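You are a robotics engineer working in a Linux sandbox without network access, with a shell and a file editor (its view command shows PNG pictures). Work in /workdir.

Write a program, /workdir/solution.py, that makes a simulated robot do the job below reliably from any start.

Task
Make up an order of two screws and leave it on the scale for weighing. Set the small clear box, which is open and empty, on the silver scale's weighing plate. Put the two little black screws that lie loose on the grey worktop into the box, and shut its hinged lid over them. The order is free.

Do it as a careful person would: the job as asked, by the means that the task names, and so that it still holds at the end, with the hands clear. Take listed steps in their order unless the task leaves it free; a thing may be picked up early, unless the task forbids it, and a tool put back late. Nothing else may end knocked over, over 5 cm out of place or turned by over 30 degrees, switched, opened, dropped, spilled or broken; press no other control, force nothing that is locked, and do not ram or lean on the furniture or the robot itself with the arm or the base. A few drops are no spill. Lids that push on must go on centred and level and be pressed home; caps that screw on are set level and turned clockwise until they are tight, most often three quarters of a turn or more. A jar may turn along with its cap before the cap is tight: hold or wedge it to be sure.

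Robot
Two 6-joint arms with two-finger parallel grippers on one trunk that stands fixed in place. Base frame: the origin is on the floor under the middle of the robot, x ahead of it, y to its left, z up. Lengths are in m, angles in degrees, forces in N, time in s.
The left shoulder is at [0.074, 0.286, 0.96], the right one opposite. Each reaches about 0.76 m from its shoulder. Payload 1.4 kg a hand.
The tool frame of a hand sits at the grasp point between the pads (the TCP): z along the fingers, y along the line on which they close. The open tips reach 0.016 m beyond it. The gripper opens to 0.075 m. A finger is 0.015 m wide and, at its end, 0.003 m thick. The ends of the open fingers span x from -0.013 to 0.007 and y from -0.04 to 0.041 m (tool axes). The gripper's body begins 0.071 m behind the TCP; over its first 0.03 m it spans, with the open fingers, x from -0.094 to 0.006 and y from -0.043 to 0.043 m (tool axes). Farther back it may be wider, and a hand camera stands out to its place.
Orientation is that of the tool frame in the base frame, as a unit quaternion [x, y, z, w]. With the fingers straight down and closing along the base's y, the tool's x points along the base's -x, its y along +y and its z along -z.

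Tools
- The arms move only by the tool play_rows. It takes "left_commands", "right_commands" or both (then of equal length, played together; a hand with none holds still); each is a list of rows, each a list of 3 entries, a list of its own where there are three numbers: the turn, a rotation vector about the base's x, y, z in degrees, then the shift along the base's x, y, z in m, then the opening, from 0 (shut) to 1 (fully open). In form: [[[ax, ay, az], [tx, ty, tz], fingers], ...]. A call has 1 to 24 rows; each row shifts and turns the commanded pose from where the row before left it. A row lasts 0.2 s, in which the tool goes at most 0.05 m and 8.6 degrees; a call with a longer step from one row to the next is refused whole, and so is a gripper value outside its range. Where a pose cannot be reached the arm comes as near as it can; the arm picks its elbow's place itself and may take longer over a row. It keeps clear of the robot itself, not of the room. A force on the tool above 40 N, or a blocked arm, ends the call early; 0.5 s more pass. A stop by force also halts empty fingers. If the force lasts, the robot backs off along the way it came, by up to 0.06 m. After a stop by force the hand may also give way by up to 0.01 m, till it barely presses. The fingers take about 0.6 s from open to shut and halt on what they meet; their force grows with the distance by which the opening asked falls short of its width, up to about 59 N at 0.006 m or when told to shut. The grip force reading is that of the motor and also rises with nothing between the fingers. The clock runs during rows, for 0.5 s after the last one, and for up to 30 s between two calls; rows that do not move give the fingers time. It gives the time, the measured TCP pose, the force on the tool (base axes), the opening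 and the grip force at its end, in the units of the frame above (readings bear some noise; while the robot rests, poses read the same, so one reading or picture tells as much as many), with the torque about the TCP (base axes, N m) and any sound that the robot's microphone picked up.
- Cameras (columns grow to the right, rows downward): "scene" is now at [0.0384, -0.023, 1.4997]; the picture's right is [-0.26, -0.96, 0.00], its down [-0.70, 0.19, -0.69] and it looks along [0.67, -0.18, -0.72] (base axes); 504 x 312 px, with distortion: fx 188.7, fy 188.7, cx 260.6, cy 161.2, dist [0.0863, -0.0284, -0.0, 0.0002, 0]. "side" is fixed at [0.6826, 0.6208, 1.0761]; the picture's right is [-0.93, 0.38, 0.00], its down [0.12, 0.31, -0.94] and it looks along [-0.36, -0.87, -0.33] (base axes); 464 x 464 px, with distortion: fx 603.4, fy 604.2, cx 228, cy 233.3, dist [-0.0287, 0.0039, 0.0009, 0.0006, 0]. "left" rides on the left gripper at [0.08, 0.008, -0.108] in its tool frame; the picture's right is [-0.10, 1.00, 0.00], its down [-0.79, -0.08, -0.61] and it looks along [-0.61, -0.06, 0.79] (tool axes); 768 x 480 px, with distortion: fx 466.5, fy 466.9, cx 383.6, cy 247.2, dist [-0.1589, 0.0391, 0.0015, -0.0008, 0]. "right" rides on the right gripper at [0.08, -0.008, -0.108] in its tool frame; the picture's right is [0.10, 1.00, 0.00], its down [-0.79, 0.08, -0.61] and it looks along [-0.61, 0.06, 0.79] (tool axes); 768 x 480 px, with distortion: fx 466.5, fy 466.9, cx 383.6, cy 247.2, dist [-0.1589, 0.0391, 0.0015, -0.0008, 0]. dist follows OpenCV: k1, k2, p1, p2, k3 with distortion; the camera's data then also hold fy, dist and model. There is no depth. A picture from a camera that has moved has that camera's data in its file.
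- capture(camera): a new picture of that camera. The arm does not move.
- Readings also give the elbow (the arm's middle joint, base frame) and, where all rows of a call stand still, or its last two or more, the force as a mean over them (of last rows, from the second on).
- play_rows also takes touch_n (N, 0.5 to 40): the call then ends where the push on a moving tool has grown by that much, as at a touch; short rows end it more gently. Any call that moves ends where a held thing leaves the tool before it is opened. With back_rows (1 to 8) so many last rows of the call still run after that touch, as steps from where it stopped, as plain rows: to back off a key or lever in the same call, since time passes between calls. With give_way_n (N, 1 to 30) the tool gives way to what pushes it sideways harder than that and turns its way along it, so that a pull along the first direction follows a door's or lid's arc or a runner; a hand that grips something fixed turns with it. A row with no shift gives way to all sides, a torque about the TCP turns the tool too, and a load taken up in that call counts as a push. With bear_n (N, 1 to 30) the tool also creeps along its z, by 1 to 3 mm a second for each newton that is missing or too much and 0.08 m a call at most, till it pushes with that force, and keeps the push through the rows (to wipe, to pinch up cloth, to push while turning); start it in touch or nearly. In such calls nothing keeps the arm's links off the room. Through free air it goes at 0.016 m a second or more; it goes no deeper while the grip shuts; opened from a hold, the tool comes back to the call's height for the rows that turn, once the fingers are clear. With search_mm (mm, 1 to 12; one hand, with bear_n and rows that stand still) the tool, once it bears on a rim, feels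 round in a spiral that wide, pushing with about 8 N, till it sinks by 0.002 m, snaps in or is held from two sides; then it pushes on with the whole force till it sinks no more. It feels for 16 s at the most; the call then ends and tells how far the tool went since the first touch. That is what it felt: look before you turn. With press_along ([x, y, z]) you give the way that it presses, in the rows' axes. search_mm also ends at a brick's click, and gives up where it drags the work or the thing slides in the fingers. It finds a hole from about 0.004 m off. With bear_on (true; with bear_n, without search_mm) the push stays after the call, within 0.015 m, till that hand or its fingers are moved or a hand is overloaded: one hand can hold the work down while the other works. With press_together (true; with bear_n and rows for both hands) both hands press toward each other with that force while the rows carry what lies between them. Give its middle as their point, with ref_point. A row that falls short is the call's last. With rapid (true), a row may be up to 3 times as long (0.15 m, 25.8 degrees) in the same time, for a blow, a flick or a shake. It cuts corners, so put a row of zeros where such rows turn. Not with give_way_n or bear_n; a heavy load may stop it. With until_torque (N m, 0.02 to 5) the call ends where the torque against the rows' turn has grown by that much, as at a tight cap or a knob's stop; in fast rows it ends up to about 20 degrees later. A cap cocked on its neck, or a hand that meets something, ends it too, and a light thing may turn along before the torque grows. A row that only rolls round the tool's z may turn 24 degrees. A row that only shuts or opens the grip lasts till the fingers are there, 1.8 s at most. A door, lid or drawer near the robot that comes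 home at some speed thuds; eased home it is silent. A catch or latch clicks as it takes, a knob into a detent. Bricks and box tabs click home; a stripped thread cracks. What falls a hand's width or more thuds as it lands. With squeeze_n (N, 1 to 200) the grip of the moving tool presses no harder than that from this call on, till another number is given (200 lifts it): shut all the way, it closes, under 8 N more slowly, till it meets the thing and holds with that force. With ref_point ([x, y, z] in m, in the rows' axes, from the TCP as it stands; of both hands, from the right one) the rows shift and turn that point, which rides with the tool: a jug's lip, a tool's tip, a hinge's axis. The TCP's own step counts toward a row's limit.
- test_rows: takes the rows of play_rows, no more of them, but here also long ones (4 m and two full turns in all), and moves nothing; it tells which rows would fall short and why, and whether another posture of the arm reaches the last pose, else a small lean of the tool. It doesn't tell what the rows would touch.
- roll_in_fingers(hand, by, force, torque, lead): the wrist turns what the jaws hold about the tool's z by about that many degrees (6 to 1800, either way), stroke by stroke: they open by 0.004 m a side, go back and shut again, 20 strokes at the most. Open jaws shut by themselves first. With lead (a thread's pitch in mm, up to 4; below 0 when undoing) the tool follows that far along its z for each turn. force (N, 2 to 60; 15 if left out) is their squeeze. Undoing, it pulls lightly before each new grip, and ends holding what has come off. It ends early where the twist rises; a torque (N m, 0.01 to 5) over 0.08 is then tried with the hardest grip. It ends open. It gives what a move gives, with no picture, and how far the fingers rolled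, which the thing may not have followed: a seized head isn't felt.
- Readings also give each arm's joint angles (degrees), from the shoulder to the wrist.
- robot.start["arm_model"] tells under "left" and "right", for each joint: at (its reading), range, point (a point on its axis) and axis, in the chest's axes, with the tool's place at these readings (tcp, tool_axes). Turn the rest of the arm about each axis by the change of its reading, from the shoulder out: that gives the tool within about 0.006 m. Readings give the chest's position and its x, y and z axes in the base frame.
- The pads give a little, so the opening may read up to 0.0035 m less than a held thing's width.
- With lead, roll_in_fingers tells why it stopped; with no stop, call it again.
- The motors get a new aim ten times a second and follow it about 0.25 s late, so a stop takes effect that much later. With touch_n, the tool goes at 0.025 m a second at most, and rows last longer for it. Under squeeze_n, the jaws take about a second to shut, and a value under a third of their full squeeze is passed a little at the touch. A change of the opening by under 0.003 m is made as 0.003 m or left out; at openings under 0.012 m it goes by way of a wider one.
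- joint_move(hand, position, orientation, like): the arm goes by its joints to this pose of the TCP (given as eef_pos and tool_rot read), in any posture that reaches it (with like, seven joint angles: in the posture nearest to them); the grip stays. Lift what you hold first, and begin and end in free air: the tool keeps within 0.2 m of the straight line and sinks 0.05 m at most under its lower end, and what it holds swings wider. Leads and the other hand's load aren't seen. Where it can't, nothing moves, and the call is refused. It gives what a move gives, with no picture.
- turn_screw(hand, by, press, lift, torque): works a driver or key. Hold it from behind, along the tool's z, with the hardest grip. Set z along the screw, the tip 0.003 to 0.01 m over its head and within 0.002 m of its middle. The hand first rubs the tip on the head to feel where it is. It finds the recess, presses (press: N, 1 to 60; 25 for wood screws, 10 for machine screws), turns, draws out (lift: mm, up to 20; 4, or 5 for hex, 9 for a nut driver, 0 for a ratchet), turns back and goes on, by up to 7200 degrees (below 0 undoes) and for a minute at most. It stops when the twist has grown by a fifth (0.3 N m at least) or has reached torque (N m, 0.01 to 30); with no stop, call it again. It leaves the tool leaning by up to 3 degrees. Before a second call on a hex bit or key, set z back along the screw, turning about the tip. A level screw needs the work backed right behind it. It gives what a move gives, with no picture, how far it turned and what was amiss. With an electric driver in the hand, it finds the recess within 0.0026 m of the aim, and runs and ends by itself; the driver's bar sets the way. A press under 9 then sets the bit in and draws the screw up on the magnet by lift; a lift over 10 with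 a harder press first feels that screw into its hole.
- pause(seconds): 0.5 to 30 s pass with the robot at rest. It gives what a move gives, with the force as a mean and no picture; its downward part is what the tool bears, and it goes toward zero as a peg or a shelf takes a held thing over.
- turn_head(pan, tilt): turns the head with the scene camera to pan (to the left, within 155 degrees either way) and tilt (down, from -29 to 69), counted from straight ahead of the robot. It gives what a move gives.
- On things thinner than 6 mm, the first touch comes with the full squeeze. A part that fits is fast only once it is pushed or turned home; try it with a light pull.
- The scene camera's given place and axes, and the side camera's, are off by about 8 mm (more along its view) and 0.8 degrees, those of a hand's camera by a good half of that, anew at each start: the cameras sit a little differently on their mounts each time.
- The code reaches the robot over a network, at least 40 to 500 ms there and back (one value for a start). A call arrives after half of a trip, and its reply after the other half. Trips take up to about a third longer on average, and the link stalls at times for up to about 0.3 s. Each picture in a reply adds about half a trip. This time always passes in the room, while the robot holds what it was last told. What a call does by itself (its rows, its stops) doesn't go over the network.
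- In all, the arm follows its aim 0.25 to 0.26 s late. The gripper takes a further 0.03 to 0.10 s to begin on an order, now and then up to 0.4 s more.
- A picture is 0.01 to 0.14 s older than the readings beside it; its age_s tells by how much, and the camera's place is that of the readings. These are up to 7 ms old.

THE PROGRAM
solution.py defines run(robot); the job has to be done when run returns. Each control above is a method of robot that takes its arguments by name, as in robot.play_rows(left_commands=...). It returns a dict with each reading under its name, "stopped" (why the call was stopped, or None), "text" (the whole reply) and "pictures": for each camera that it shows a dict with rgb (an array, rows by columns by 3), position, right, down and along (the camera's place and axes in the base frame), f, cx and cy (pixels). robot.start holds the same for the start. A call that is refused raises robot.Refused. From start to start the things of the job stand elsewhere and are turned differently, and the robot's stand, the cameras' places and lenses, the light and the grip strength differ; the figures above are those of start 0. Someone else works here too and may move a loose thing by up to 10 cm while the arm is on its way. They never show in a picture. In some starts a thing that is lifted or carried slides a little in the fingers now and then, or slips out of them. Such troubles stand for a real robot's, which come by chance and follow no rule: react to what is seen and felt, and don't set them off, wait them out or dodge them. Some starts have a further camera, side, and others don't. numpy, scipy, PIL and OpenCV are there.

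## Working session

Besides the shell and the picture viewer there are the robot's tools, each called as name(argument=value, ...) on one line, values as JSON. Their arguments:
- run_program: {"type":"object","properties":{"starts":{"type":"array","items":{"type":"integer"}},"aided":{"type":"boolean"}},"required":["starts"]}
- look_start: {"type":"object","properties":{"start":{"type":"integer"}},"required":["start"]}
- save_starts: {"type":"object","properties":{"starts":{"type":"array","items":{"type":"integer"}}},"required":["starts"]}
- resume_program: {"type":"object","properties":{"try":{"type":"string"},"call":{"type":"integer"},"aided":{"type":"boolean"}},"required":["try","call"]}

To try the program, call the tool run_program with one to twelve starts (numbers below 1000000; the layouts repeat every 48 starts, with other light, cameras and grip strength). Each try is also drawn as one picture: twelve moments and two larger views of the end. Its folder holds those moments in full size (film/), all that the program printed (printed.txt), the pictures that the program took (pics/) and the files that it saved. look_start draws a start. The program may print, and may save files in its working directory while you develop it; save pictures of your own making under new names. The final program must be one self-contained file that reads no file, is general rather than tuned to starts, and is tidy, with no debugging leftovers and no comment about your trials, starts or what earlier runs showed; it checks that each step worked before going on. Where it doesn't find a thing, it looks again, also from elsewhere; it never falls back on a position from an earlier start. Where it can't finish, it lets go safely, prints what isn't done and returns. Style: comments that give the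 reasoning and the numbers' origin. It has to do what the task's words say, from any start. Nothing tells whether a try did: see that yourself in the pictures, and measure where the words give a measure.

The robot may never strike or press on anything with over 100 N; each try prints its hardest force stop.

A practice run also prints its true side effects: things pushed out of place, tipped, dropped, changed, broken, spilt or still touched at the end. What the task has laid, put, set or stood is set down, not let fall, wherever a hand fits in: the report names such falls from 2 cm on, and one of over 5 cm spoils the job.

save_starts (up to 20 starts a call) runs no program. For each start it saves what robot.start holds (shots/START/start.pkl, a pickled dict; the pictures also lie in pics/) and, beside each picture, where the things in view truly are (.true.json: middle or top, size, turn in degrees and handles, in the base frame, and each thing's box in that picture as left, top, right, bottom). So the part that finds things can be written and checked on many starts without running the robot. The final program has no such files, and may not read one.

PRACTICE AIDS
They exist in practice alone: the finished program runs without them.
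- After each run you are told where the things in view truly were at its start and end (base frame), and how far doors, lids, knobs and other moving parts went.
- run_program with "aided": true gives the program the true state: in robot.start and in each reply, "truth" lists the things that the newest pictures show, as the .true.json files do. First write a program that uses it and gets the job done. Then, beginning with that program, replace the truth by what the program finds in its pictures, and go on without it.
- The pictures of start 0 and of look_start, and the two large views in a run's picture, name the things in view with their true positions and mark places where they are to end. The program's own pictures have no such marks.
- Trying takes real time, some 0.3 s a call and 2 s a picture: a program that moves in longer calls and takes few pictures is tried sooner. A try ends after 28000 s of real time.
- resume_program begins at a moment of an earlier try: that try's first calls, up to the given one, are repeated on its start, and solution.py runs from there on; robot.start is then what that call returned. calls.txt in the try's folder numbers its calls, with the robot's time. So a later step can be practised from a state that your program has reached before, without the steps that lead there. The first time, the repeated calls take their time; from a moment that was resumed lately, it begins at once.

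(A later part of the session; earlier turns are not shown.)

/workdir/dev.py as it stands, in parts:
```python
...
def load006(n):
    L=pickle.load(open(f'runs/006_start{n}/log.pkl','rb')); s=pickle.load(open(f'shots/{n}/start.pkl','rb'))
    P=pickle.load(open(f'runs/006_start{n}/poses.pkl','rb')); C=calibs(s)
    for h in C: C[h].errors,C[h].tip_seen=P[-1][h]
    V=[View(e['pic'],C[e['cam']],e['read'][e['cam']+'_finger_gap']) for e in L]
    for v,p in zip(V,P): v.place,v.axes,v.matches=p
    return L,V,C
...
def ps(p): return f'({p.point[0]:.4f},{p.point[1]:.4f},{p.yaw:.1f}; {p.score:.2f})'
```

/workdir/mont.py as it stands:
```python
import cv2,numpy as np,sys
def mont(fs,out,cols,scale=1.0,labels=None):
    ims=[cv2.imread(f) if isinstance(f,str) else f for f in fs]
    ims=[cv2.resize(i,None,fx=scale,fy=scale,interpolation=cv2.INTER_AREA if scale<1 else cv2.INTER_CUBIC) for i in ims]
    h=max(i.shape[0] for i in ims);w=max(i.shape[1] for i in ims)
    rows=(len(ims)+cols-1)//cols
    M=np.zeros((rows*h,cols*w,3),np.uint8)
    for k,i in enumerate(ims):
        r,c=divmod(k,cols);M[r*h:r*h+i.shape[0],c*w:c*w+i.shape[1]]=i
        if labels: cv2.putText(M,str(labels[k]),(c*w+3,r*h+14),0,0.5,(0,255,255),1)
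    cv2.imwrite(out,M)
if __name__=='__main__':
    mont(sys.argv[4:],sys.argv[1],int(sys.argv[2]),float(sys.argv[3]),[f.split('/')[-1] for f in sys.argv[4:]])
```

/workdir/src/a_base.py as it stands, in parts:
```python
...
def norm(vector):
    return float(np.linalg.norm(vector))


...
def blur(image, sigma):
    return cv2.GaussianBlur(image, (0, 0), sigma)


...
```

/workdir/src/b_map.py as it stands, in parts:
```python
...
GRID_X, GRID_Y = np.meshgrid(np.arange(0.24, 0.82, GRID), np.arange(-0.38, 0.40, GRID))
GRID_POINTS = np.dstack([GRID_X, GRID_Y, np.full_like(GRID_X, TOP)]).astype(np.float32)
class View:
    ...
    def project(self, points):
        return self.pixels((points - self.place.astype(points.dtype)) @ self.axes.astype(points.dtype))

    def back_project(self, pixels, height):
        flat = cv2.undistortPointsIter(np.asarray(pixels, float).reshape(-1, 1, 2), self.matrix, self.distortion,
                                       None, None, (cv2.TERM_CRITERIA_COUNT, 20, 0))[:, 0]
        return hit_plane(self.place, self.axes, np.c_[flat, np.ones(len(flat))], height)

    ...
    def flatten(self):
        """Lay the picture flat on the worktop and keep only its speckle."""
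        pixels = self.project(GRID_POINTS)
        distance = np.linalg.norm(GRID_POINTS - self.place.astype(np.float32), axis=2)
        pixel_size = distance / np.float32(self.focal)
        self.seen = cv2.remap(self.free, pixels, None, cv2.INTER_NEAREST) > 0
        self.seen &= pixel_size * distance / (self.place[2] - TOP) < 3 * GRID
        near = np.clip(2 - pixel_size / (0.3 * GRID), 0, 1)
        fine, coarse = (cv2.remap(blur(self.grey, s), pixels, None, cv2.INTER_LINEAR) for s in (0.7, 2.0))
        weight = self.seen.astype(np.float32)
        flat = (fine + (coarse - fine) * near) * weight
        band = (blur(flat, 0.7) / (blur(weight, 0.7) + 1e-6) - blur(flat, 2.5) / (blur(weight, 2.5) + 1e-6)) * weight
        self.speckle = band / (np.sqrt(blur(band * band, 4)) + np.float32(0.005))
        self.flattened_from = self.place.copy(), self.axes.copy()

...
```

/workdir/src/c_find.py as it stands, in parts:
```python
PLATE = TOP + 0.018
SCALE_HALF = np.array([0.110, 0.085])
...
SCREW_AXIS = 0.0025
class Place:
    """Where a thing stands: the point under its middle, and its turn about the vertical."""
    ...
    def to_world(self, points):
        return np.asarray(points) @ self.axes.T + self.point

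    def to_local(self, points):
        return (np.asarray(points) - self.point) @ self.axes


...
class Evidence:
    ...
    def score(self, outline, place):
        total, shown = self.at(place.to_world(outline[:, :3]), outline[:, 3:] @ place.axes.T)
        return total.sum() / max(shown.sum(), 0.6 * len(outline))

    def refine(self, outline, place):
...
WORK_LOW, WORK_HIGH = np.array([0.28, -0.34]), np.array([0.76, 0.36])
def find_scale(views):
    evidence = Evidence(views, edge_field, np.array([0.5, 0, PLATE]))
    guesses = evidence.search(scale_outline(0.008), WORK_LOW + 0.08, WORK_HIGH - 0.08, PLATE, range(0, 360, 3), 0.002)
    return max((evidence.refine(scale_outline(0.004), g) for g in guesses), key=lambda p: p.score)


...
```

View /workdir/v/a.png

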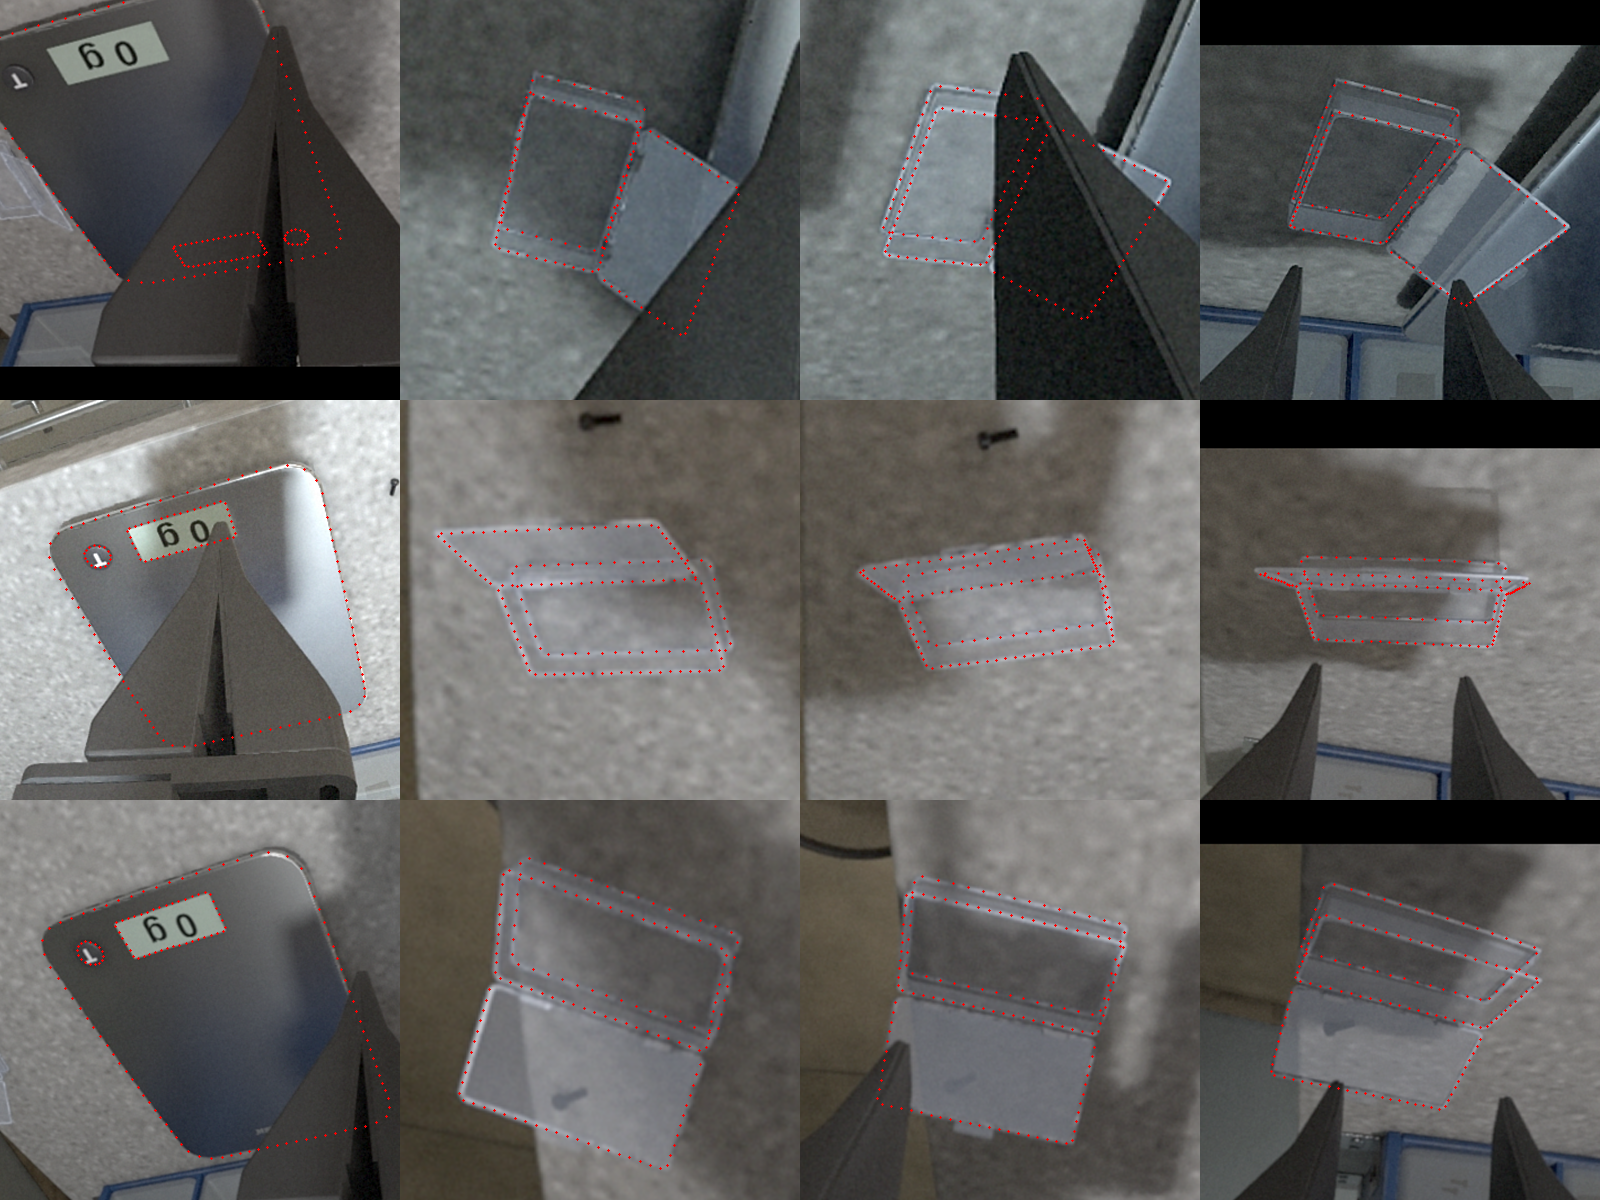

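```bash
cd /workdir; python3 - <<'E'
s=open('src/c_find.py').read()
s=s.replace('''        return total.sum() / max(shown.sum(), 0.6 * len(outline))
''','''        return np.mean((total - 0.1 * shown) / np.maximum(shown, 1) ** 0.7) / max(shown.max(), 1) ** 0.3
''')
s+='''

def find_cabinet(views, scale):
    """A point on the foot of the blue cabinet's front, and the front's outward normal."""
    feet = []
    for view in views:
        colours = blur(np.log(view.rgb.astype(np.float32) + 6), 1.0)
        blue = cv2.remap(colours[..., 2] - colours[..., 0], view.project(GRID_POINTS), None, cv2.INTER_LINEAR)
        if view.matches < 60:
            continue
        blue = (blue > np.median(blue[view.worktop]) + 0.35) & view.seen & ~hidden_by_scale(view, scale, GRID_POINTS, 0.004)
        blue = cv2.erode(blue.astype(np.uint8), np.ones((9, 3), np.uint8)) > 0
        rows = np.flatnonzero(blue.any(1))[::4]
        feet += [(GRID_X[0, j], GRID_Y[i, 0]) for i, j in zip(rows, blue[rows].argmax(1))]
    if len(feet) < 15:
        return None
    feet, best = np.array(feet), (0, None, None)
    for angle in np.radians(np.arange(-30, 30.1, 0.5)):
        normal = -np.array([np.cos(angle), np.sin(angle)])
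        depth = np.sort(-feet @ normal)
        support = np.searchsorted(depth, depth + 0.005) - np.arange(len(depth)) * 1.5
        if support.max() > best[0]:
            best = support.max(), np.r_[-normal * depth[support.argmax()], TOP], np.r_[normal, 0]
    return best[1:] if best[0] >= 12 else None


def scale_distance(scale, points):
    """How far points lie outside the scale's rounded footprint (negative inside)."""
    beyond = np.abs(scale.to_local(points)[..., :2]) - (SCALE_HALF - 0.02)
    return np.linalg.norm(np.maximum(beyond, 0), axis=-1) + np.minimum(beyond.max(-1), 0) - 0.02


def hidden_by_scale(view, scale, points, margin):
    """Whether worktop points lie under the scale or, as this view looks, behind it."""
    raised = view.place + (points - view.place) * (view.place[2] - PLATE) / (view.place[2] - points[..., 2:])
    return np.minimum(scale_distance(scale, points), scale_distance(scale, raised)) < margin


def darkness(view):
    """How much darker each pixel is than its surroundings, from 0 to 1."""
    bright = blur(view.rgb.astype(np.float32).mean(2), 0.8)
    small = cv2.resize(np.clip(bright, 0, 255).astype(np.uint8), None, fx=0.5, fy=0.5, interpolation=cv2.INTER_AREA)
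    around = cv2.resize(cv2.medianBlur(small, 41), bright.shape[::-1]).astype(np.float32)
    return np.clip(1 - (bright + 2) / (around + 2), 0, 1)


def screw_shape(view, place, origin, size, fine=3):
    """A lying M3 x 8 screw's silhouette in a window of the picture."""
    ring = np.radians(np.arange(0, 360, 30))
    shape = np.zeros((size * fine, size * fine), np.uint8)
    for ends, radius in (((-0.0055, -0.0025), 0.00275), ((-0.0025, 0.0055), 0.0015)):
        points = [(x, radius * np.cos(a), SCREW_AXIS - 0.1 * x + radius * np.sin(a)) for x in ends for a in ring]
        pixels = (view.project(place.to_world(points)) - origin + 0.5) * fine - 0.5
        cv2.fillConvexPoly(shape, cv2.convexHull(np.round(pixels).astype(np.int32)), 255)
    return blur(cv2.resize(shape, (size, size), interpolation=cv2.INTER_AREA).astype(np.float32) / 255, 1.0)


def fit_screw(view, dark, pixel, z):
    """The screw that best explains a dark spot; its score is the likeness, up to 1."""
    point = view.back_project([pixel], z + SCREW_AXIS)[0]
    half = int(0.009 * view.focal / norm(point - view.place)) + 3
    slack = half // 3 + 1
    origin = np.round(pixel) - half
    window = cv2.getRectSubPix(dark, (2 * (half + slack) + 1,) * 2, tuple(origin + half))
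    best = None
    for yaws in (np.arange(0, 360, 20), np.array([-10, -5, 5, 10])):
        for yaw in yaws + (best.yaw if best else 0):
            shape = screw_shape(view, Place(*point[:2], z, yaw), origin, 2 * half + 1)
            _, likeness, _, shift = cv2.minMaxLoc(cv2.matchTemplate(window, shape, cv2.TM_CCOEFF_NORMED))
            if best is None or likeness > best.score:
                middle = view.back_project([pixel + np.array(shift) - slack], z + SCREW_AXIS)[0]
                best = Place(*middle[:2], z, yaw, likeness)
    return best


def spot_screws(view, z, allowed):
    """Screws that one picture shows on the level z, at points that pass the test given."""
    dark = darkness(view)
    count, labels, stats, middles = cv2.connectedComponentsWithStats((dark > 0.4).astype(np.uint8))
    found = []
    if count > 1:
        points = view.back_project(middles[1:], z + SCREW_AXIS)
        for k in np.flatnonzero(allowed(points)) + 1:
            left, top, width, height, area = stats[k]
            pixel_size = norm(points[k - 1] - view.place) / view.focal
            window = np.s_[max(top - 2, 0):top + height + 2, max(left - 2, 0):left + width + 2]
            whole = min(left, top) > 1 and view.free[window].shape == (height + 4, width + 4) and view.free[window].all()
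            if whole and 8e-6 < area * pixel_size ** 2 < 9e-5 and max(width, height) * pixel_size < 0.018:
                found.append(fit_screw(view, dark, middles[k], z))
    return [screw for screw in found if screw.score > 0.5]
'''
open('src/c_find.py','w').write(s)
s=open('src/b_map.py').read()
s=s.replace('''        self.flattened_from =''','''        energy = np.sqrt(blur(band * band, 4))
        self.worktop = self.seen & (energy > 0.008) & (energy < 0.05)
        self.flattened_from =''')
open('src/b_map.py','w').write(s)
E
cat > t2.py <<'E'
exec(open('dev.py').read())
for n in (8,21,43):
    L,V,C=load006(n); S=[V[i] for i in (0,2,5,15,17,18)]
    for v in S:v.flatten()
    t=time.time(); sc=find_scale(S); print('scale',ps(sc),time.time()-t); t=time.time()
    cab=find_cabinet(S,sc); print('cab',cab,(sc.point-cab[0])@cab[1],time.time()-t)
    for i in (0,1,2,5,11,13,15,17,18):
        v=V[i]; t=time.time()
        ok=lambda P:~hidden_by_scale(v,sc,P,0.004)&((P-cab[0])@cab[1]>0.01)&(P[:,:2]>WORK_LOW).all(1)&(P[:,:2]<WORK_HIGH).all(1)
        print('  ',i,[ps(s) for s in spot_screws(v,TOP,ok)],round(time.time()-t,2))
    print([(t['centre'],t['yaw']) for t in L[2]['truth']+L[17]['truth'] if t['name']=='motor screw' and t['centre'][2]<0.79])
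E
python3 t2.py
```

```text
scale (0.5558,0.0221,1.2; 0.53) 0.5426416397094727
cab (array([0.69, 0.01, 0.78]), array([-1.  , -0.01,  0.  ])) 0.13659455765431983 0.4680333137512207
   0 ['(0.3037,-0.1411,-90.0; 0.61)', '(0.3147,-0.1869,140.0; 0.62)', '(0.3292,-0.0368,25.0; 0.65)', '(0.3282,-0.0120,-10.0; 0.68)', '(0.3968,-0.1382,170.0; 0.51)', '(0.4481,-0.1032,155.0; 0.96)', '(0.4691,-0.1383,160.0; 0.55)', '(0.4477,0.1394,-105.0; 0.94)', '(0.5306,-0.1694,155.0; 0.53)', '(0.5308,-0.1691,150.0; 0.52)'] 0.2
   1 ['(0.3291,-0.0383,20.0; 0.64)', '(0.3293,-0.0120,0.0; 0.64)', '(0.4479,-0.1030,155.0; 0.95)', '(0.4479,0.1388,-105.0; 0.94)'] 0.16
   2 ['(0.4483,-0.1032,155.0; 0.94)', '(0.4482,0.1400,-105.0; 0.96)'] 0.06
   5 ['(0.4480,-0.1039,155.0; 0.94)', '(0.5628,-0.1465,135.0; 0.57)', '(0.6130,-0.1810,110.0; 0.53)'] 0.04
   11 ['(0.5067,-0.1178,-75.0; 0.69)', '(0.5985,-0.1045,125.0; 0.63)', '(0.6641,-0.3414,80.0; 0.68)', '(0.6669,-0.3260,75.0; 0.69)', '(0.6720,-0.3057,95.0; 0.71)', '(0.6754,-0.2927,-95.0; 0.66)', '(0.6393,-0.1676,-145.0; 0.62)', '(0.6782,-0.2793,80.0; 0.66)', '(0.6830,-0.2618,-125.0; 0.72)'] 0.09
   13 ['(0.4941,-0.1050,15.0; 0.76)', '(0.5867,-0.2451,-100.0; 0.68)'] 0.03
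   15 ['(0.3258,0.1393,-55.0; 0.52)', '(0.3372,0.1355,155.0; 0.52)', '(0.3457,0.2311,-155.0; 0.58)', '(0.3534,-0.0088,90.0; 0.65)', '(0.4483,0.1404,-105.0; 0.92)', '(0.4484,-0.1030,155.0; 0.96)'] 0.07
   17 ['(0.4484,0.1405,-105.0; 0.92)', '(0.4484,-0.1028,150.0; 0.96)'] 0.03
   18 ['(0.4485,0.1412,-105.0; 0.96)', '(0.4850,0.3260,-180.0; 0.65)', '(0.5121,0.3267,-180.0; 0.68)'] 0.04
[([0.447, -0.112, 0.783], 153.0), ([0.452, 0.131, 0.783], -107.0), ([0.447, -0.112, 0.783], 153.0), ([0.452, 0.131, 0.783], -107.0)]
scale (0.5531,0.0790,0.2; 0.51) 0.4991416931152344Traceback (most recent call last):
  File "/workdir/t2.py", line 6, in <module>
    cab=find_cabinet(S,sc); print('cab',cab,(sc.point-cab[0])@cab[1],time.time()-t)
                                                      ~~~^^^
TypeError: 'NoneType' object is not subscriptable
```

```bash
cd /workdir; cat > t2.py <<'E'
exec(open('dev.py').read())
ims=[]
for n in (21,8):
    L,V,C=load006(n); S=[V[i] for i in (0,2,5,15,17,18)]
    for v in S[1:]:
        v.flatten()
        colours = blur(np.log(v.rgb.astype(np.float32) + 6), 1.0)
        blue = cv2.remap(colours[..., 2] - colours[..., 0], v.project(GRID_POINTS), None, cv2.INTER_LINEAR)
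        b=blue-np.median(blue[v.worktop])
        ims.append(np.dstack([np.clip(b*300+30,0,255)*v.seen,np.clip(b*300+30,0,255)*v.seen,v.worktop*120]).astype(np.uint8))
mont(ims,'v/a.png',5,0.5)
E
python3 t2.py
```

```text
(no output)
```

View /workdir/v/a.png

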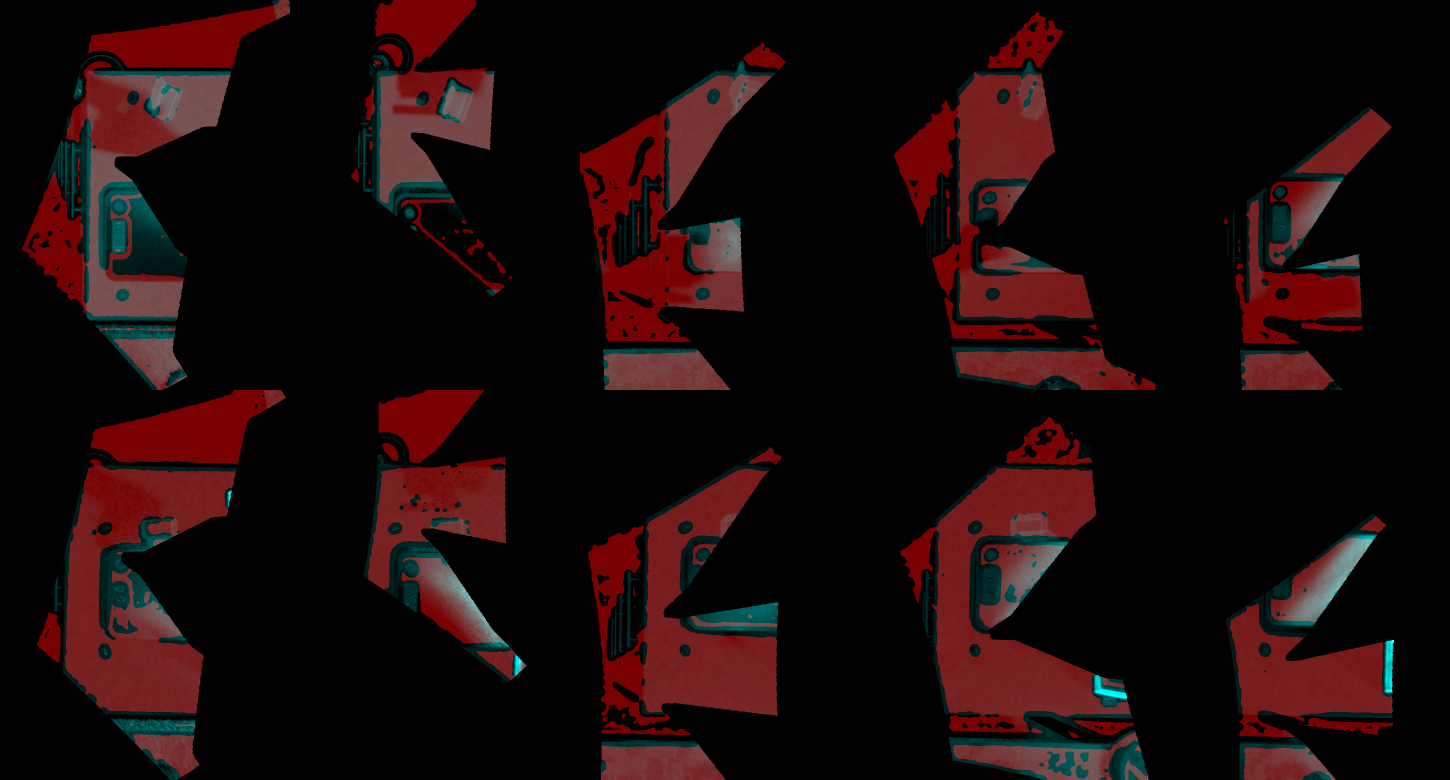

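```bash
cd /workdir; ls; wc -l src/*; cat src/a_base.py
```

```text
dev.py
mont.py
old
pics
runs
shots
solution.py
src
start0
summ.py
t1.py
t2.py
v
  142 src/a_base.py
  251 src/b_map.py
  268 src/c_find.py
    6 src/cam.py
   66 src/kin.py
   84 src/reg.py
  817 total
import cv2
import numpy as np
from scipy.ndimage import map_coordinates
from scipy.optimize import minimize
from scipy.spatial.transform import Rotation

UP = np.array([0.0, 0.0, 1.0])
TOP = 0.78
TIP = np.array([0.006, 0.0, 0.016])
FINGER = np.array([[6, 10.9, -20], [6, 6.7, -8], [6, 4.7, 4], [6, 2.5, 16], [6, 0, 16],
                   [-5, 0, 16], [-15.7, 0, 5], [-24.1, 0, -7]]) * 1e-3


def turn(vector):
    """Rotation matrix of a rotation vector in degrees."""
    return cv2.Rodrigues(np.radians(np.asarray(vector, float)))[0]


def turn_of(matrix):
    """Rotation vector, in degrees, of a rotation matrix."""
    return Rotation.from_matrix(matrix).as_rotvec(degrees=True)


def norm(vector):
    return float(np.linalg.norm(vector))


def wrap(angle, period=360.0):
    return (angle + period / 2) % period - period / 2


def blur(image, sigma):
    return cv2.GaussianBlur(image, (0, 0), sigma)


def angle_about(axis, a, b):
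    """Angle that turns a into b about the axis."""
    a, b = a - axis * (a @ axis), b - axis * (b @ axis)
    return np.degrees(np.arctan2(np.linalg.det([axis, a, b]), a @ b))


def attitude(heading, lean=0.0, bank=0.0):
    return turn([0, 0, heading]) @ turn([bank, 0, 0]) @ turn([0, -lean, 0]) @ np.diag([-1.0, 1.0, -1.0])


class Kinematics:
    """One arm's joints, from the robot's own arm model (its third entry is a dummy joint)."""

    JOINTS = [0, 1, 3, 4, 5, 6]

    def __init__(self, model, chest):
        self.at = np.array(model["at"])[self.JOINTS]
        self.range = np.array(model["range"])[self.JOINTS]
        self.points = np.array(model["point"])[self.JOINTS] + chest
        axes = np.array(model["axis"])[self.JOINTS]
        self.axes = axes / np.linalg.norm(axes, axis=1)[:, None]
        self.tcp = np.array(model["tcp"]) + chest
        self.tool = Rotation.from_matrix(np.array(model["tool_axes"]).T).as_matrix()
        roll_point, roll_axis = self.points[5], self.axes[5]
        self.wrist = roll_point + roll_axis * ((self.points[4] - roll_point) @ roll_axis)

    def links(self, joints):
        """How each link has moved from the model's posture, as (rotation, shift)."""
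        rotation, shift, moves = np.eye(3), np.zeros(3), []
        for point, axis, change in zip(self.points, self.axes, joints - self.at):
            step = turn(axis * change)
            shift, rotation = shift + rotation @ (point - step @ point), rotation @ step
            moves.append((rotation, shift))
        return moves

    def forward(self, joints):
        rotation, shift = self.links(joints)[-1]
        return rotation @ self.tcp + shift, rotation @ self.tool

    def inverse(self, tcp, tool):
        """Joint angles (elbow up) for a tool pose, or None beyond the arm's length."""
        axes, points, pitch_axis = self.axes, self.points, self.axes[1]
        total = tool @ self.tool.T
        wrist = tcp + total @ (self.wrist - self.tcp)
        swing = angle_about(axes[0], self.wrist - points[0], wrist - points[0])
        back = turn(-swing * axes[0])
        wrist, total = back @ (wrist - points[0]) + points[0], back @ total
        roll_axis = total @ axes[5]
        yaw_axis = np.cross(pitch_axis, roll_axis) * np.sign(np.cross(pitch_axis, axes[5]) @ axes[4])
        pitch = angle_about(pitch_axis, axes[4], yaw_axis)
        pitched = turn(pitch * pitch_axis)
        yaw = angle_about(axes[4], axes[5], pitched.T @ roll_axis)
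        roll = angle_about(axes[5], axes[4], turn(-yaw * axes[4]) @ pitched.T @ total @ axes[4])
        spans = np.array([wrist - pitched @ (self.wrist - points[3]) - points[1],
                          points[2] - points[1], points[3] - points[2]])
        goal, upper, fore = spans - np.outer(spans @ pitch_axis, pitch_axis)
        cosine = (goal @ goal - upper @ upper - fore @ fore) / (2 * norm(upper) * norm(fore))
        if abs(cosine) > 1:
            return None
        bend = angle_about(pitch_axis, upper, fore)
        elbow = np.sign(bend) * np.degrees(np.arccos(cosine)) - bend
        shoulder = angle_about(pitch_axis, upper + turn(elbow * pitch_axis) @ fore, goal)
        return self.at + [swing, shoulder, elbow, pitch - shoulder - elbow, yaw, roll]

    def weight_moments(self, joints):
        """Rough moments (N m) of the arm's own weight about its joints."""
        moves = self.links(joints)
        masses = [(2, 1.2, (self.points[2] + self.points[3]) / 2), (3, 0.8, self.points[4]),
                  (5, 0.9, self.wrist + 0.06 * self.tool[:, 2])]
        moments = np.zeros(6)
        for link, mass, centre in masses:
            centre = moves[link][0] @ centre + moves[link][1]
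            for j in range(link + 1):
                arm = centre - moves[j][0] @ self.points[j] - moves[j][1]
                axis = moves[j][0] @ self.axes[j]
                moments[j] += 9.8 * mass * (arm[0] * axis[1] - arm[1] * axis[0])
        return moments


class Calibration:
    """What lies between one arm's readings and the truth."""

    SPREAD = np.r_[[1.5, 1.0, 1.0, 2.5, 2.5, 2.5], [0.1, 0.1, 0.5, 0.5], [0.5] * 3, [0.0003, 0.0003, 0.0006]]

    def __init__(self, kinematics, picture, tcp, tool):
        self.kinematics = kinematics
        place, axes = camera_pose(picture)
        self.given_place, self.given_axes = tool.T @ (place - tcp), tool.T @ axes
        self.tip_seen = (TIP - self.given_place) @ self.given_axes
        self.errors = np.zeros(len(self.SPREAD))

    def slack(self, moments, errors):
        return errors[:6] + np.r_[0, errors[6:10], 0] * moments

    def mount(self, errors=None):
        errors = self.errors if errors is None else errors
        axes = self.given_axes @ turn(errors[10:13])
        return TIP - axes @ (self.tip_seen + errors[13:16]), axes

    def true_pose(self, tcp, tool):
        joints = self.kinematics.inverse(tcp, tool)
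        return self.kinematics.forward(joints + self.slack(self.kinematics.weight_moments(joints), self.errors))


def camera_pose(picture):
    axes = np.array([picture["right"], picture["down"], picture["along"]], float).T
    return np.array(picture["position"], float), Rotation.from_matrix(axes).as_matrix()
```

```bash
cd /workdir; cat src/b_map.py
```

```text
GRID = 0.001
GRID_X, GRID_Y = np.meshgrid(np.arange(0.24, 0.82, GRID), np.arange(-0.38, 0.40, GRID))
GRID_POINTS = np.dstack([GRID_X, GRID_Y, np.full_like(GRID_X, TOP)]).astype(np.float32)


class View:
    """A hand camera's picture, with the best estimate of where it was taken from."""

    def __init__(self, picture, calibration, gap, loaded=False):
        self.rgb, self.calibration, self.gap, self.loaded = picture["rgb"], calibration, gap, loaded
        self.focal = picture["f"]
        self.matrix = np.array([[picture["f"], 0, picture["cx"]],
                                [0, picture.get("fy", picture["f"]), picture["cy"]], [0, 0, 1.0]])
        self.distortion = np.array(picture.get("dist", [0] * 5), float)
        place, axes = camera_pose(picture)
        tool = axes @ calibration.given_axes.T
        self.joints = calibration.kinematics.inverse(place - tool @ calibration.given_place, tool)
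        self.moments = calibration.kinematics.weight_moments(self.joints)
        self.place, self.axes = self.predicted(calibration.errors)
        self.grey = np.log(self.rgb.astype(np.float32).mean(2) + 8)
        self.mask_hand(8)
        self.matches = 0

    def predicted(self, errors):
        """The camera's pose by the arm's calibration alone."""
        tcp, tool = self.calibration.kinematics.forward(self.joints + self.calibration.slack(self.moments, errors))
        place, axes = self.calibration.mount(errors)
        return tcp + tool @ place, tool @ axes

    def pixels(self, seen):
        """Pixels of points given in the camera's axes."""
        depth = np.maximum(seen[..., 2], 1e-4)
        x, y = np.clip(seen[..., 0] / depth, -1.4, 1.4), np.clip(seen[..., 1] / depth, -1.4, 1.4)
        k1, k2, p1, p2, k3 = self.distortion.tolist()
        (fx, _, cx), (_, fy, cy), _ = self.matrix.tolist()
        r = x * x + y * y
        gain = 1 + r * (k1 + r * (k2 + r * k3))
        return np.stack([fx * (x * gain + 2 * p1 * x * y + p2 * (r + 2 * x * x)) + cx,
                         fy * (y * gain + p1 * (r + 2 * y * y) + 2 * p2 * x * y) + cy], -1)

    def project(self, points):
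        return self.pixels((points - self.place.astype(points.dtype)) @ self.axes.astype(points.dtype))

    def back_project(self, pixels, height):
        flat = cv2.undistortPointsIter(np.asarray(pixels, float).reshape(-1, 1, 2), self.matrix, self.distortion,
                                       None, None, (cv2.TERM_CRITERIA_COUNT, 20, 0))[:, 0]
        return hit_plane(self.place, self.axes, np.c_[flat, np.ones(len(flat))], height)

    def mask_hand(self, margin):
        """Mark the pixels that the fingers and the gripper's body leave free."""
        place, axes = self.calibration.mount()
        tip = [(x, y, z) for x, y, z in FINGER[1:7]]
        root = [(0.006, 0, -0.008), (0.006, 0.0067, -0.008), (0.008, 0.027, -0.048), (0.008, 0.027, -0.066),
                (0.008, 0, -0.066), (-0.0157, 0, 0.005), (-0.08, 0, -0.06), (-0.08, 0.027, -0.06)]
        parts = [(np.array(part) + [0, self.gap / 2, 0]) * [1, side, 1] for part in (tip, root) for side in (-1, 1)]
        parts.append(np.array([(x, y, z) for x in (0.008, -0.05) for y in (-0.065, 0.065) for z in (-0.056, -0.09)]))
        free = np.ones(self.grey.shape, np.uint8)
        for part in parts:
            cv2.fillConvexPoly(free, cv2.convexHull(self.pixels((part - place) @ axes).astype(np.int32)), 0)
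        self.free = cv2.erode(free, cv2.getStructuringElement(cv2.MORPH_ELLIPSE, (2 * margin + 1,) * 2))

    def flatten(self):
        """Lay the picture flat on the worktop and keep only its speckle."""
        pixels = self.project(GRID_POINTS)
        distance = np.linalg.norm(GRID_POINTS - self.place.astype(np.float32), axis=2)
        pixel_size = distance / np.float32(self.focal)
        self.seen = cv2.remap(self.free, pixels, None, cv2.INTER_NEAREST) > 0
        self.seen &= pixel_size * distance / (self.place[2] - TOP) < 3 * GRID
        near = np.clip(2 - pixel_size / (0.3 * GRID), 0, 1)
        fine, coarse = (cv2.remap(blur(self.grey, s), pixels, None, cv2.INTER_LINEAR) for s in (0.7, 2.0))
        weight = self.seen.astype(np.float32)
        flat = (fine + (coarse - fine) * near) * weight
        band = (blur(flat, 0.7) / (blur(weight, 0.7) + 1e-6) - blur(flat, 2.5) / (blur(weight, 2.5) + 1e-6)) * weight
        self.speckle = band / (np.sqrt(blur(band * band, 4)) + np.float32(0.005))
        energy = np.sqrt(blur(band * band, 4))
        self.worktop = self.seen & (energy > 0.008) & (energy < 0.05)
        self.flattened_from = self.place.copy(), self.axes.copy()

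    def rays_of(self, cells):
        points = np.c_[GRID_X[0, 0] + cells[:, 0] * GRID, GRID_Y[0, 0] + cells[:, 1] * GRID, np.full(len(cells), TOP)]
        seen = (points - self.flattened_from[0]) @ self.flattened_from[1]
        return seen / seen[:, 2:]


def hit_plane(place, axes, rays, height):
    directions = rays @ axes.T
    return place + directions * ((height - place[2]) / np.minimum(directions[:, 2], -1e-3))[:, None]


def sample(image, pixels, order=1):
    return map_coordinates(image, [pixels[..., 1], pixels[..., 0]], order=order)


def climb(score, start, steps):
    """The nearest maximum of a score, and its value."""
    start, steps = np.asarray(start, float), np.asarray(steps, float)
    simplex = np.r_[np.zeros((1, len(start))), np.eye(len(start))]
    best = minimize(lambda x: -score(start + x * steps), simplex[0], method="Nelder-Mead",
                    options=dict(initial_simplex=simplex, xatol=0.05, fatol=1e-3))
    return start + best.x * steps, -best.fun


def measure_fingertips(views):
    """Fit the fingers' outline to one hand's pictures: that gives the camera's true seat."""
    calibration = views[0].calibration
    share = np.linspace(0.12, 0.88, 5)[:, None, None]
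    points = (FINGER[:-1] + share * np.diff(FINGER, axis=0)).reshape(-1, 3)
    along = np.tile(np.diff(FINGER, axis=0), (len(share), 1)) * 0.01
    edges = []
    for view in views:
        smooth = blur(view.grey, 1.0)
        slopes = cv2.Sobel(smooth, -1, 1, 0) / 8, cv2.Sobel(smooth, -1, 0, 1) / 8
        for side in (-1, 1):
            outline = (points + [0, view.gap / 2, 0]) * [1, side, 1]
            seen = (outline - calibration.given_place) @ calibration.given_axes
            step = view.pixels(seen + (along * [side, 1, side]) @ calibration.given_axes) - view.pixels(seen)
            outward = np.c_[-step[:, 1], step[:, 0]] / np.linalg.norm(step, axis=1)[:, None]
            edges.append((view, seen, outward, slopes))

    def score(shift, order=1):
        total = 0
        for view, seen, outward, slopes in edges:
            pixels = view.pixels(seen + shift[..., None, :])
            rise = sample(slopes[0], pixels, order) * outward[:, 0] + sample(slopes[1], pixels, order) * outward[:, 1]
            total = total + np.tanh(np.maximum(rise, -0.5 * rise) / 0.06).mean(-1)
        return total / len(edges)

    across = np.arange(-16, 16.1, 0.7)
    shifts = np.stack(np.meshgrid(across, across, np.arange(-15, 15.1, 3)), -1).reshape(-1, 3) * 1e-3
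    shift, quality = climb(score, shifts[np.argmax(score(shifts, 0))], [3e-4, 3e-4, 1e-3])
    calibration.tip_seen = (TIP - calibration.given_place) @ calibration.given_axes + shift
    return quality


def match_speckle(a, b, reach):
    """Rays of both views to the same worktop spots, searched within reach cells."""
    half, pitch = 12, 14
    inside = cv2.erode(a.seen.astype(np.uint8), np.ones((2 * half + 1,) * 2, np.uint8), borderValue=0) > 0
    pad = reach + half
    other = cv2.copyMakeBorder(b.speckle, pad, pad, pad, pad, cv2.BORDER_CONSTANT)
    pairs = []
    for i, j in np.argwhere((inside & b.seen)[::pitch, ::pitch]) * pitch:
        patch = a.speckle[i - half:i + half + 1, j - half:j + half + 1]
        likeness = cv2.matchTemplate(other[i:i + 2 * pad + 1, j:j + 2 * pad + 1], patch, cv2.TM_CCOEFF_NORMED)
        _, peak, _, (u, v) = cv2.minMaxLoc(likeness)
        if peak < 0.45 or min(u, v) < 1 or max(u, v) > 2 * reach - 1:
            continue
        row, column = likeness[v, u - 1:u + 2].copy(), likeness[v - 1:v + 2, u].copy()
        likeness[max(v - 3, 0):v + 4, max(u - 3, 0):u + 4] = 0
        if likeness.max() < 0.8 * peak:
            du, dv = ((s[2] - s[0]) / (2 * (2 * s[1] - s[0] - s[2]) + 1e-6) for s in (row, column))
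            pairs.append([j, i, j + u - reach + du, i + v - reach + dv])
    if len(pairs) < 8:
        return None
    pairs = np.array(pairs)
    _, agree = cv2.findHomography(pairs[:, :2], pairs[:, 2:], cv2.RANSAC, 1.0)
    pairs = pairs[agree[:, 0] > 0]
    return (a.rays_of(pairs[:, :2]), b.rays_of(pairs[:, 2:])) if len(pairs) >= 8 else None


class WorktopMap:
    """Ties all pictures together by the worktop's speckle, and calibrates both arms with them."""

    def __init__(self, calibrations):
        self.calibrations, self.views, self.links = calibrations, [], []

    def begin(self, views):
        self.views = list(views)
        for reach in (45, 8):
            for view in views:
                view.flatten()
            self.links = []
            for k, view in enumerate(views):
                self.link(view, views[:k], reach, len(views))
            self.adjust(views)
        for view in views:
            view.flatten()

    def add(self, view):
        known = [v for v in self.views if v.matches >= 60]
        self.views.append(view)
        for reach in (20, 6):
            self.links = [link for link in self.links if link[0] is not view]
            view.flatten()
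            self.link(view, known, reach, 3)
            self.adjust([view])
        view.flatten()

    def link(self, view, others, reach, most):
        view.matches = 0
        for other in sorted(others, key=lambda v: -np.count_nonzero(v.seen & view.seen))[:most]:
            rays = match_speckle(view, other, reach)
            if rays:
                self.links.append((view, other, *rays))
                view.matches += len(rays[0])
                other.matches += len(rays[0])

    def adjust(self, views):
        """Gauss-Newton over these views' poses and both arms' calibration."""
        size = len(Calibration.SPREAD)
        slots = {c: np.arange(size) + size * k for k, c in enumerate(self.calibrations)}
        slots.update({v: np.arange(6) + size * len(self.calibrations) + 6 * k for k, v in enumerate(views)})
        count = size * len(self.calibrations) + 6 * len(views)
        unit = np.array([0.001] * 3 + [0.2] * 3)

        def nudged(view, step):
            step = step * unit
            return view.place + step[:3], turn(step[3:]) @ view.axes

        def accumulate(residual, owners, sizes, softness):
            """Add one group of residuals, with numeric derivatives and outliers weighed down."""
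            zero = np.zeros(sum(sizes))
            value = residual(*np.split(zero, sizes[:1]))
            active = np.concatenate([np.full(n, o in slots) for o, n in zip(owners, sizes)])
            index = np.concatenate([slots[o] for o in owners if o in slots])
            slope = np.array([residual(*np.split(step * 0.01, sizes[:1])) - value
                              for step in np.eye(len(zero))[active]]) / 0.01
            weight = 1 / np.sqrt(1 + (value / softness) ** 2)
            normal[np.ix_(index, index)] += (slope * weight) @ slope.T
            gradient[index] += (slope * weight) @ value

        for _ in range(12):
            normal, gradient = np.zeros((count, count)), np.zeros(count)
            for calibration in self.calibrations:
                normal[slots[calibration], slots[calibration]] += 1
                gradient[slots[calibration]] += calibration.errors / calibration.SPREAD
            for view in self.views:
                def off_model(errors, step):
                    place, axes = nudged(view, step)
                    expected = view.predicted(view.calibration.errors + errors * Calibration.SPREAD)
                    off = np.r_[(place - expected[0]) / 0.0005, turn_of(axes @ expected[1].T) / 0.2]
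                    return off / (5 if view.loaded else 1)
                if view.matches or view in slots:
                    accumulate(off_model, (view.calibration, view), (size, 6), 3.0)
            for a, b, rays_a, rays_b in self.links:
                def mismatch(step_a, step_b):
                    pose_a, pose_b = nudged(a, step_a), nudged(b, step_b)
                    in_b = (hit_plane(*pose_a, rays_a, TOP) - pose_b[0]) @ pose_b[1]
                    in_a = (hit_plane(*pose_b, rays_b, TOP) - pose_a[0]) @ pose_a[1]
                    return np.r_[in_b / in_b[:, 2:] - rays_b, in_a / in_a[:, 2:] - rays_a][:, :2].ravel() * a.focal / 1.5
                if a in slots or b in slots:
                    accumulate(mismatch, (a, b), (6, 6), 0.7)
            change = -np.linalg.solve(normal, gradient)
            for calibration in self.calibrations:
                calibration.errors += change[slots[calibration]] * calibration.SPREAD
            for view in views:
                view.place, view.axes = nudged(view, change[slots[view]])
            if np.abs(change).max() < 0.05:
                break
```

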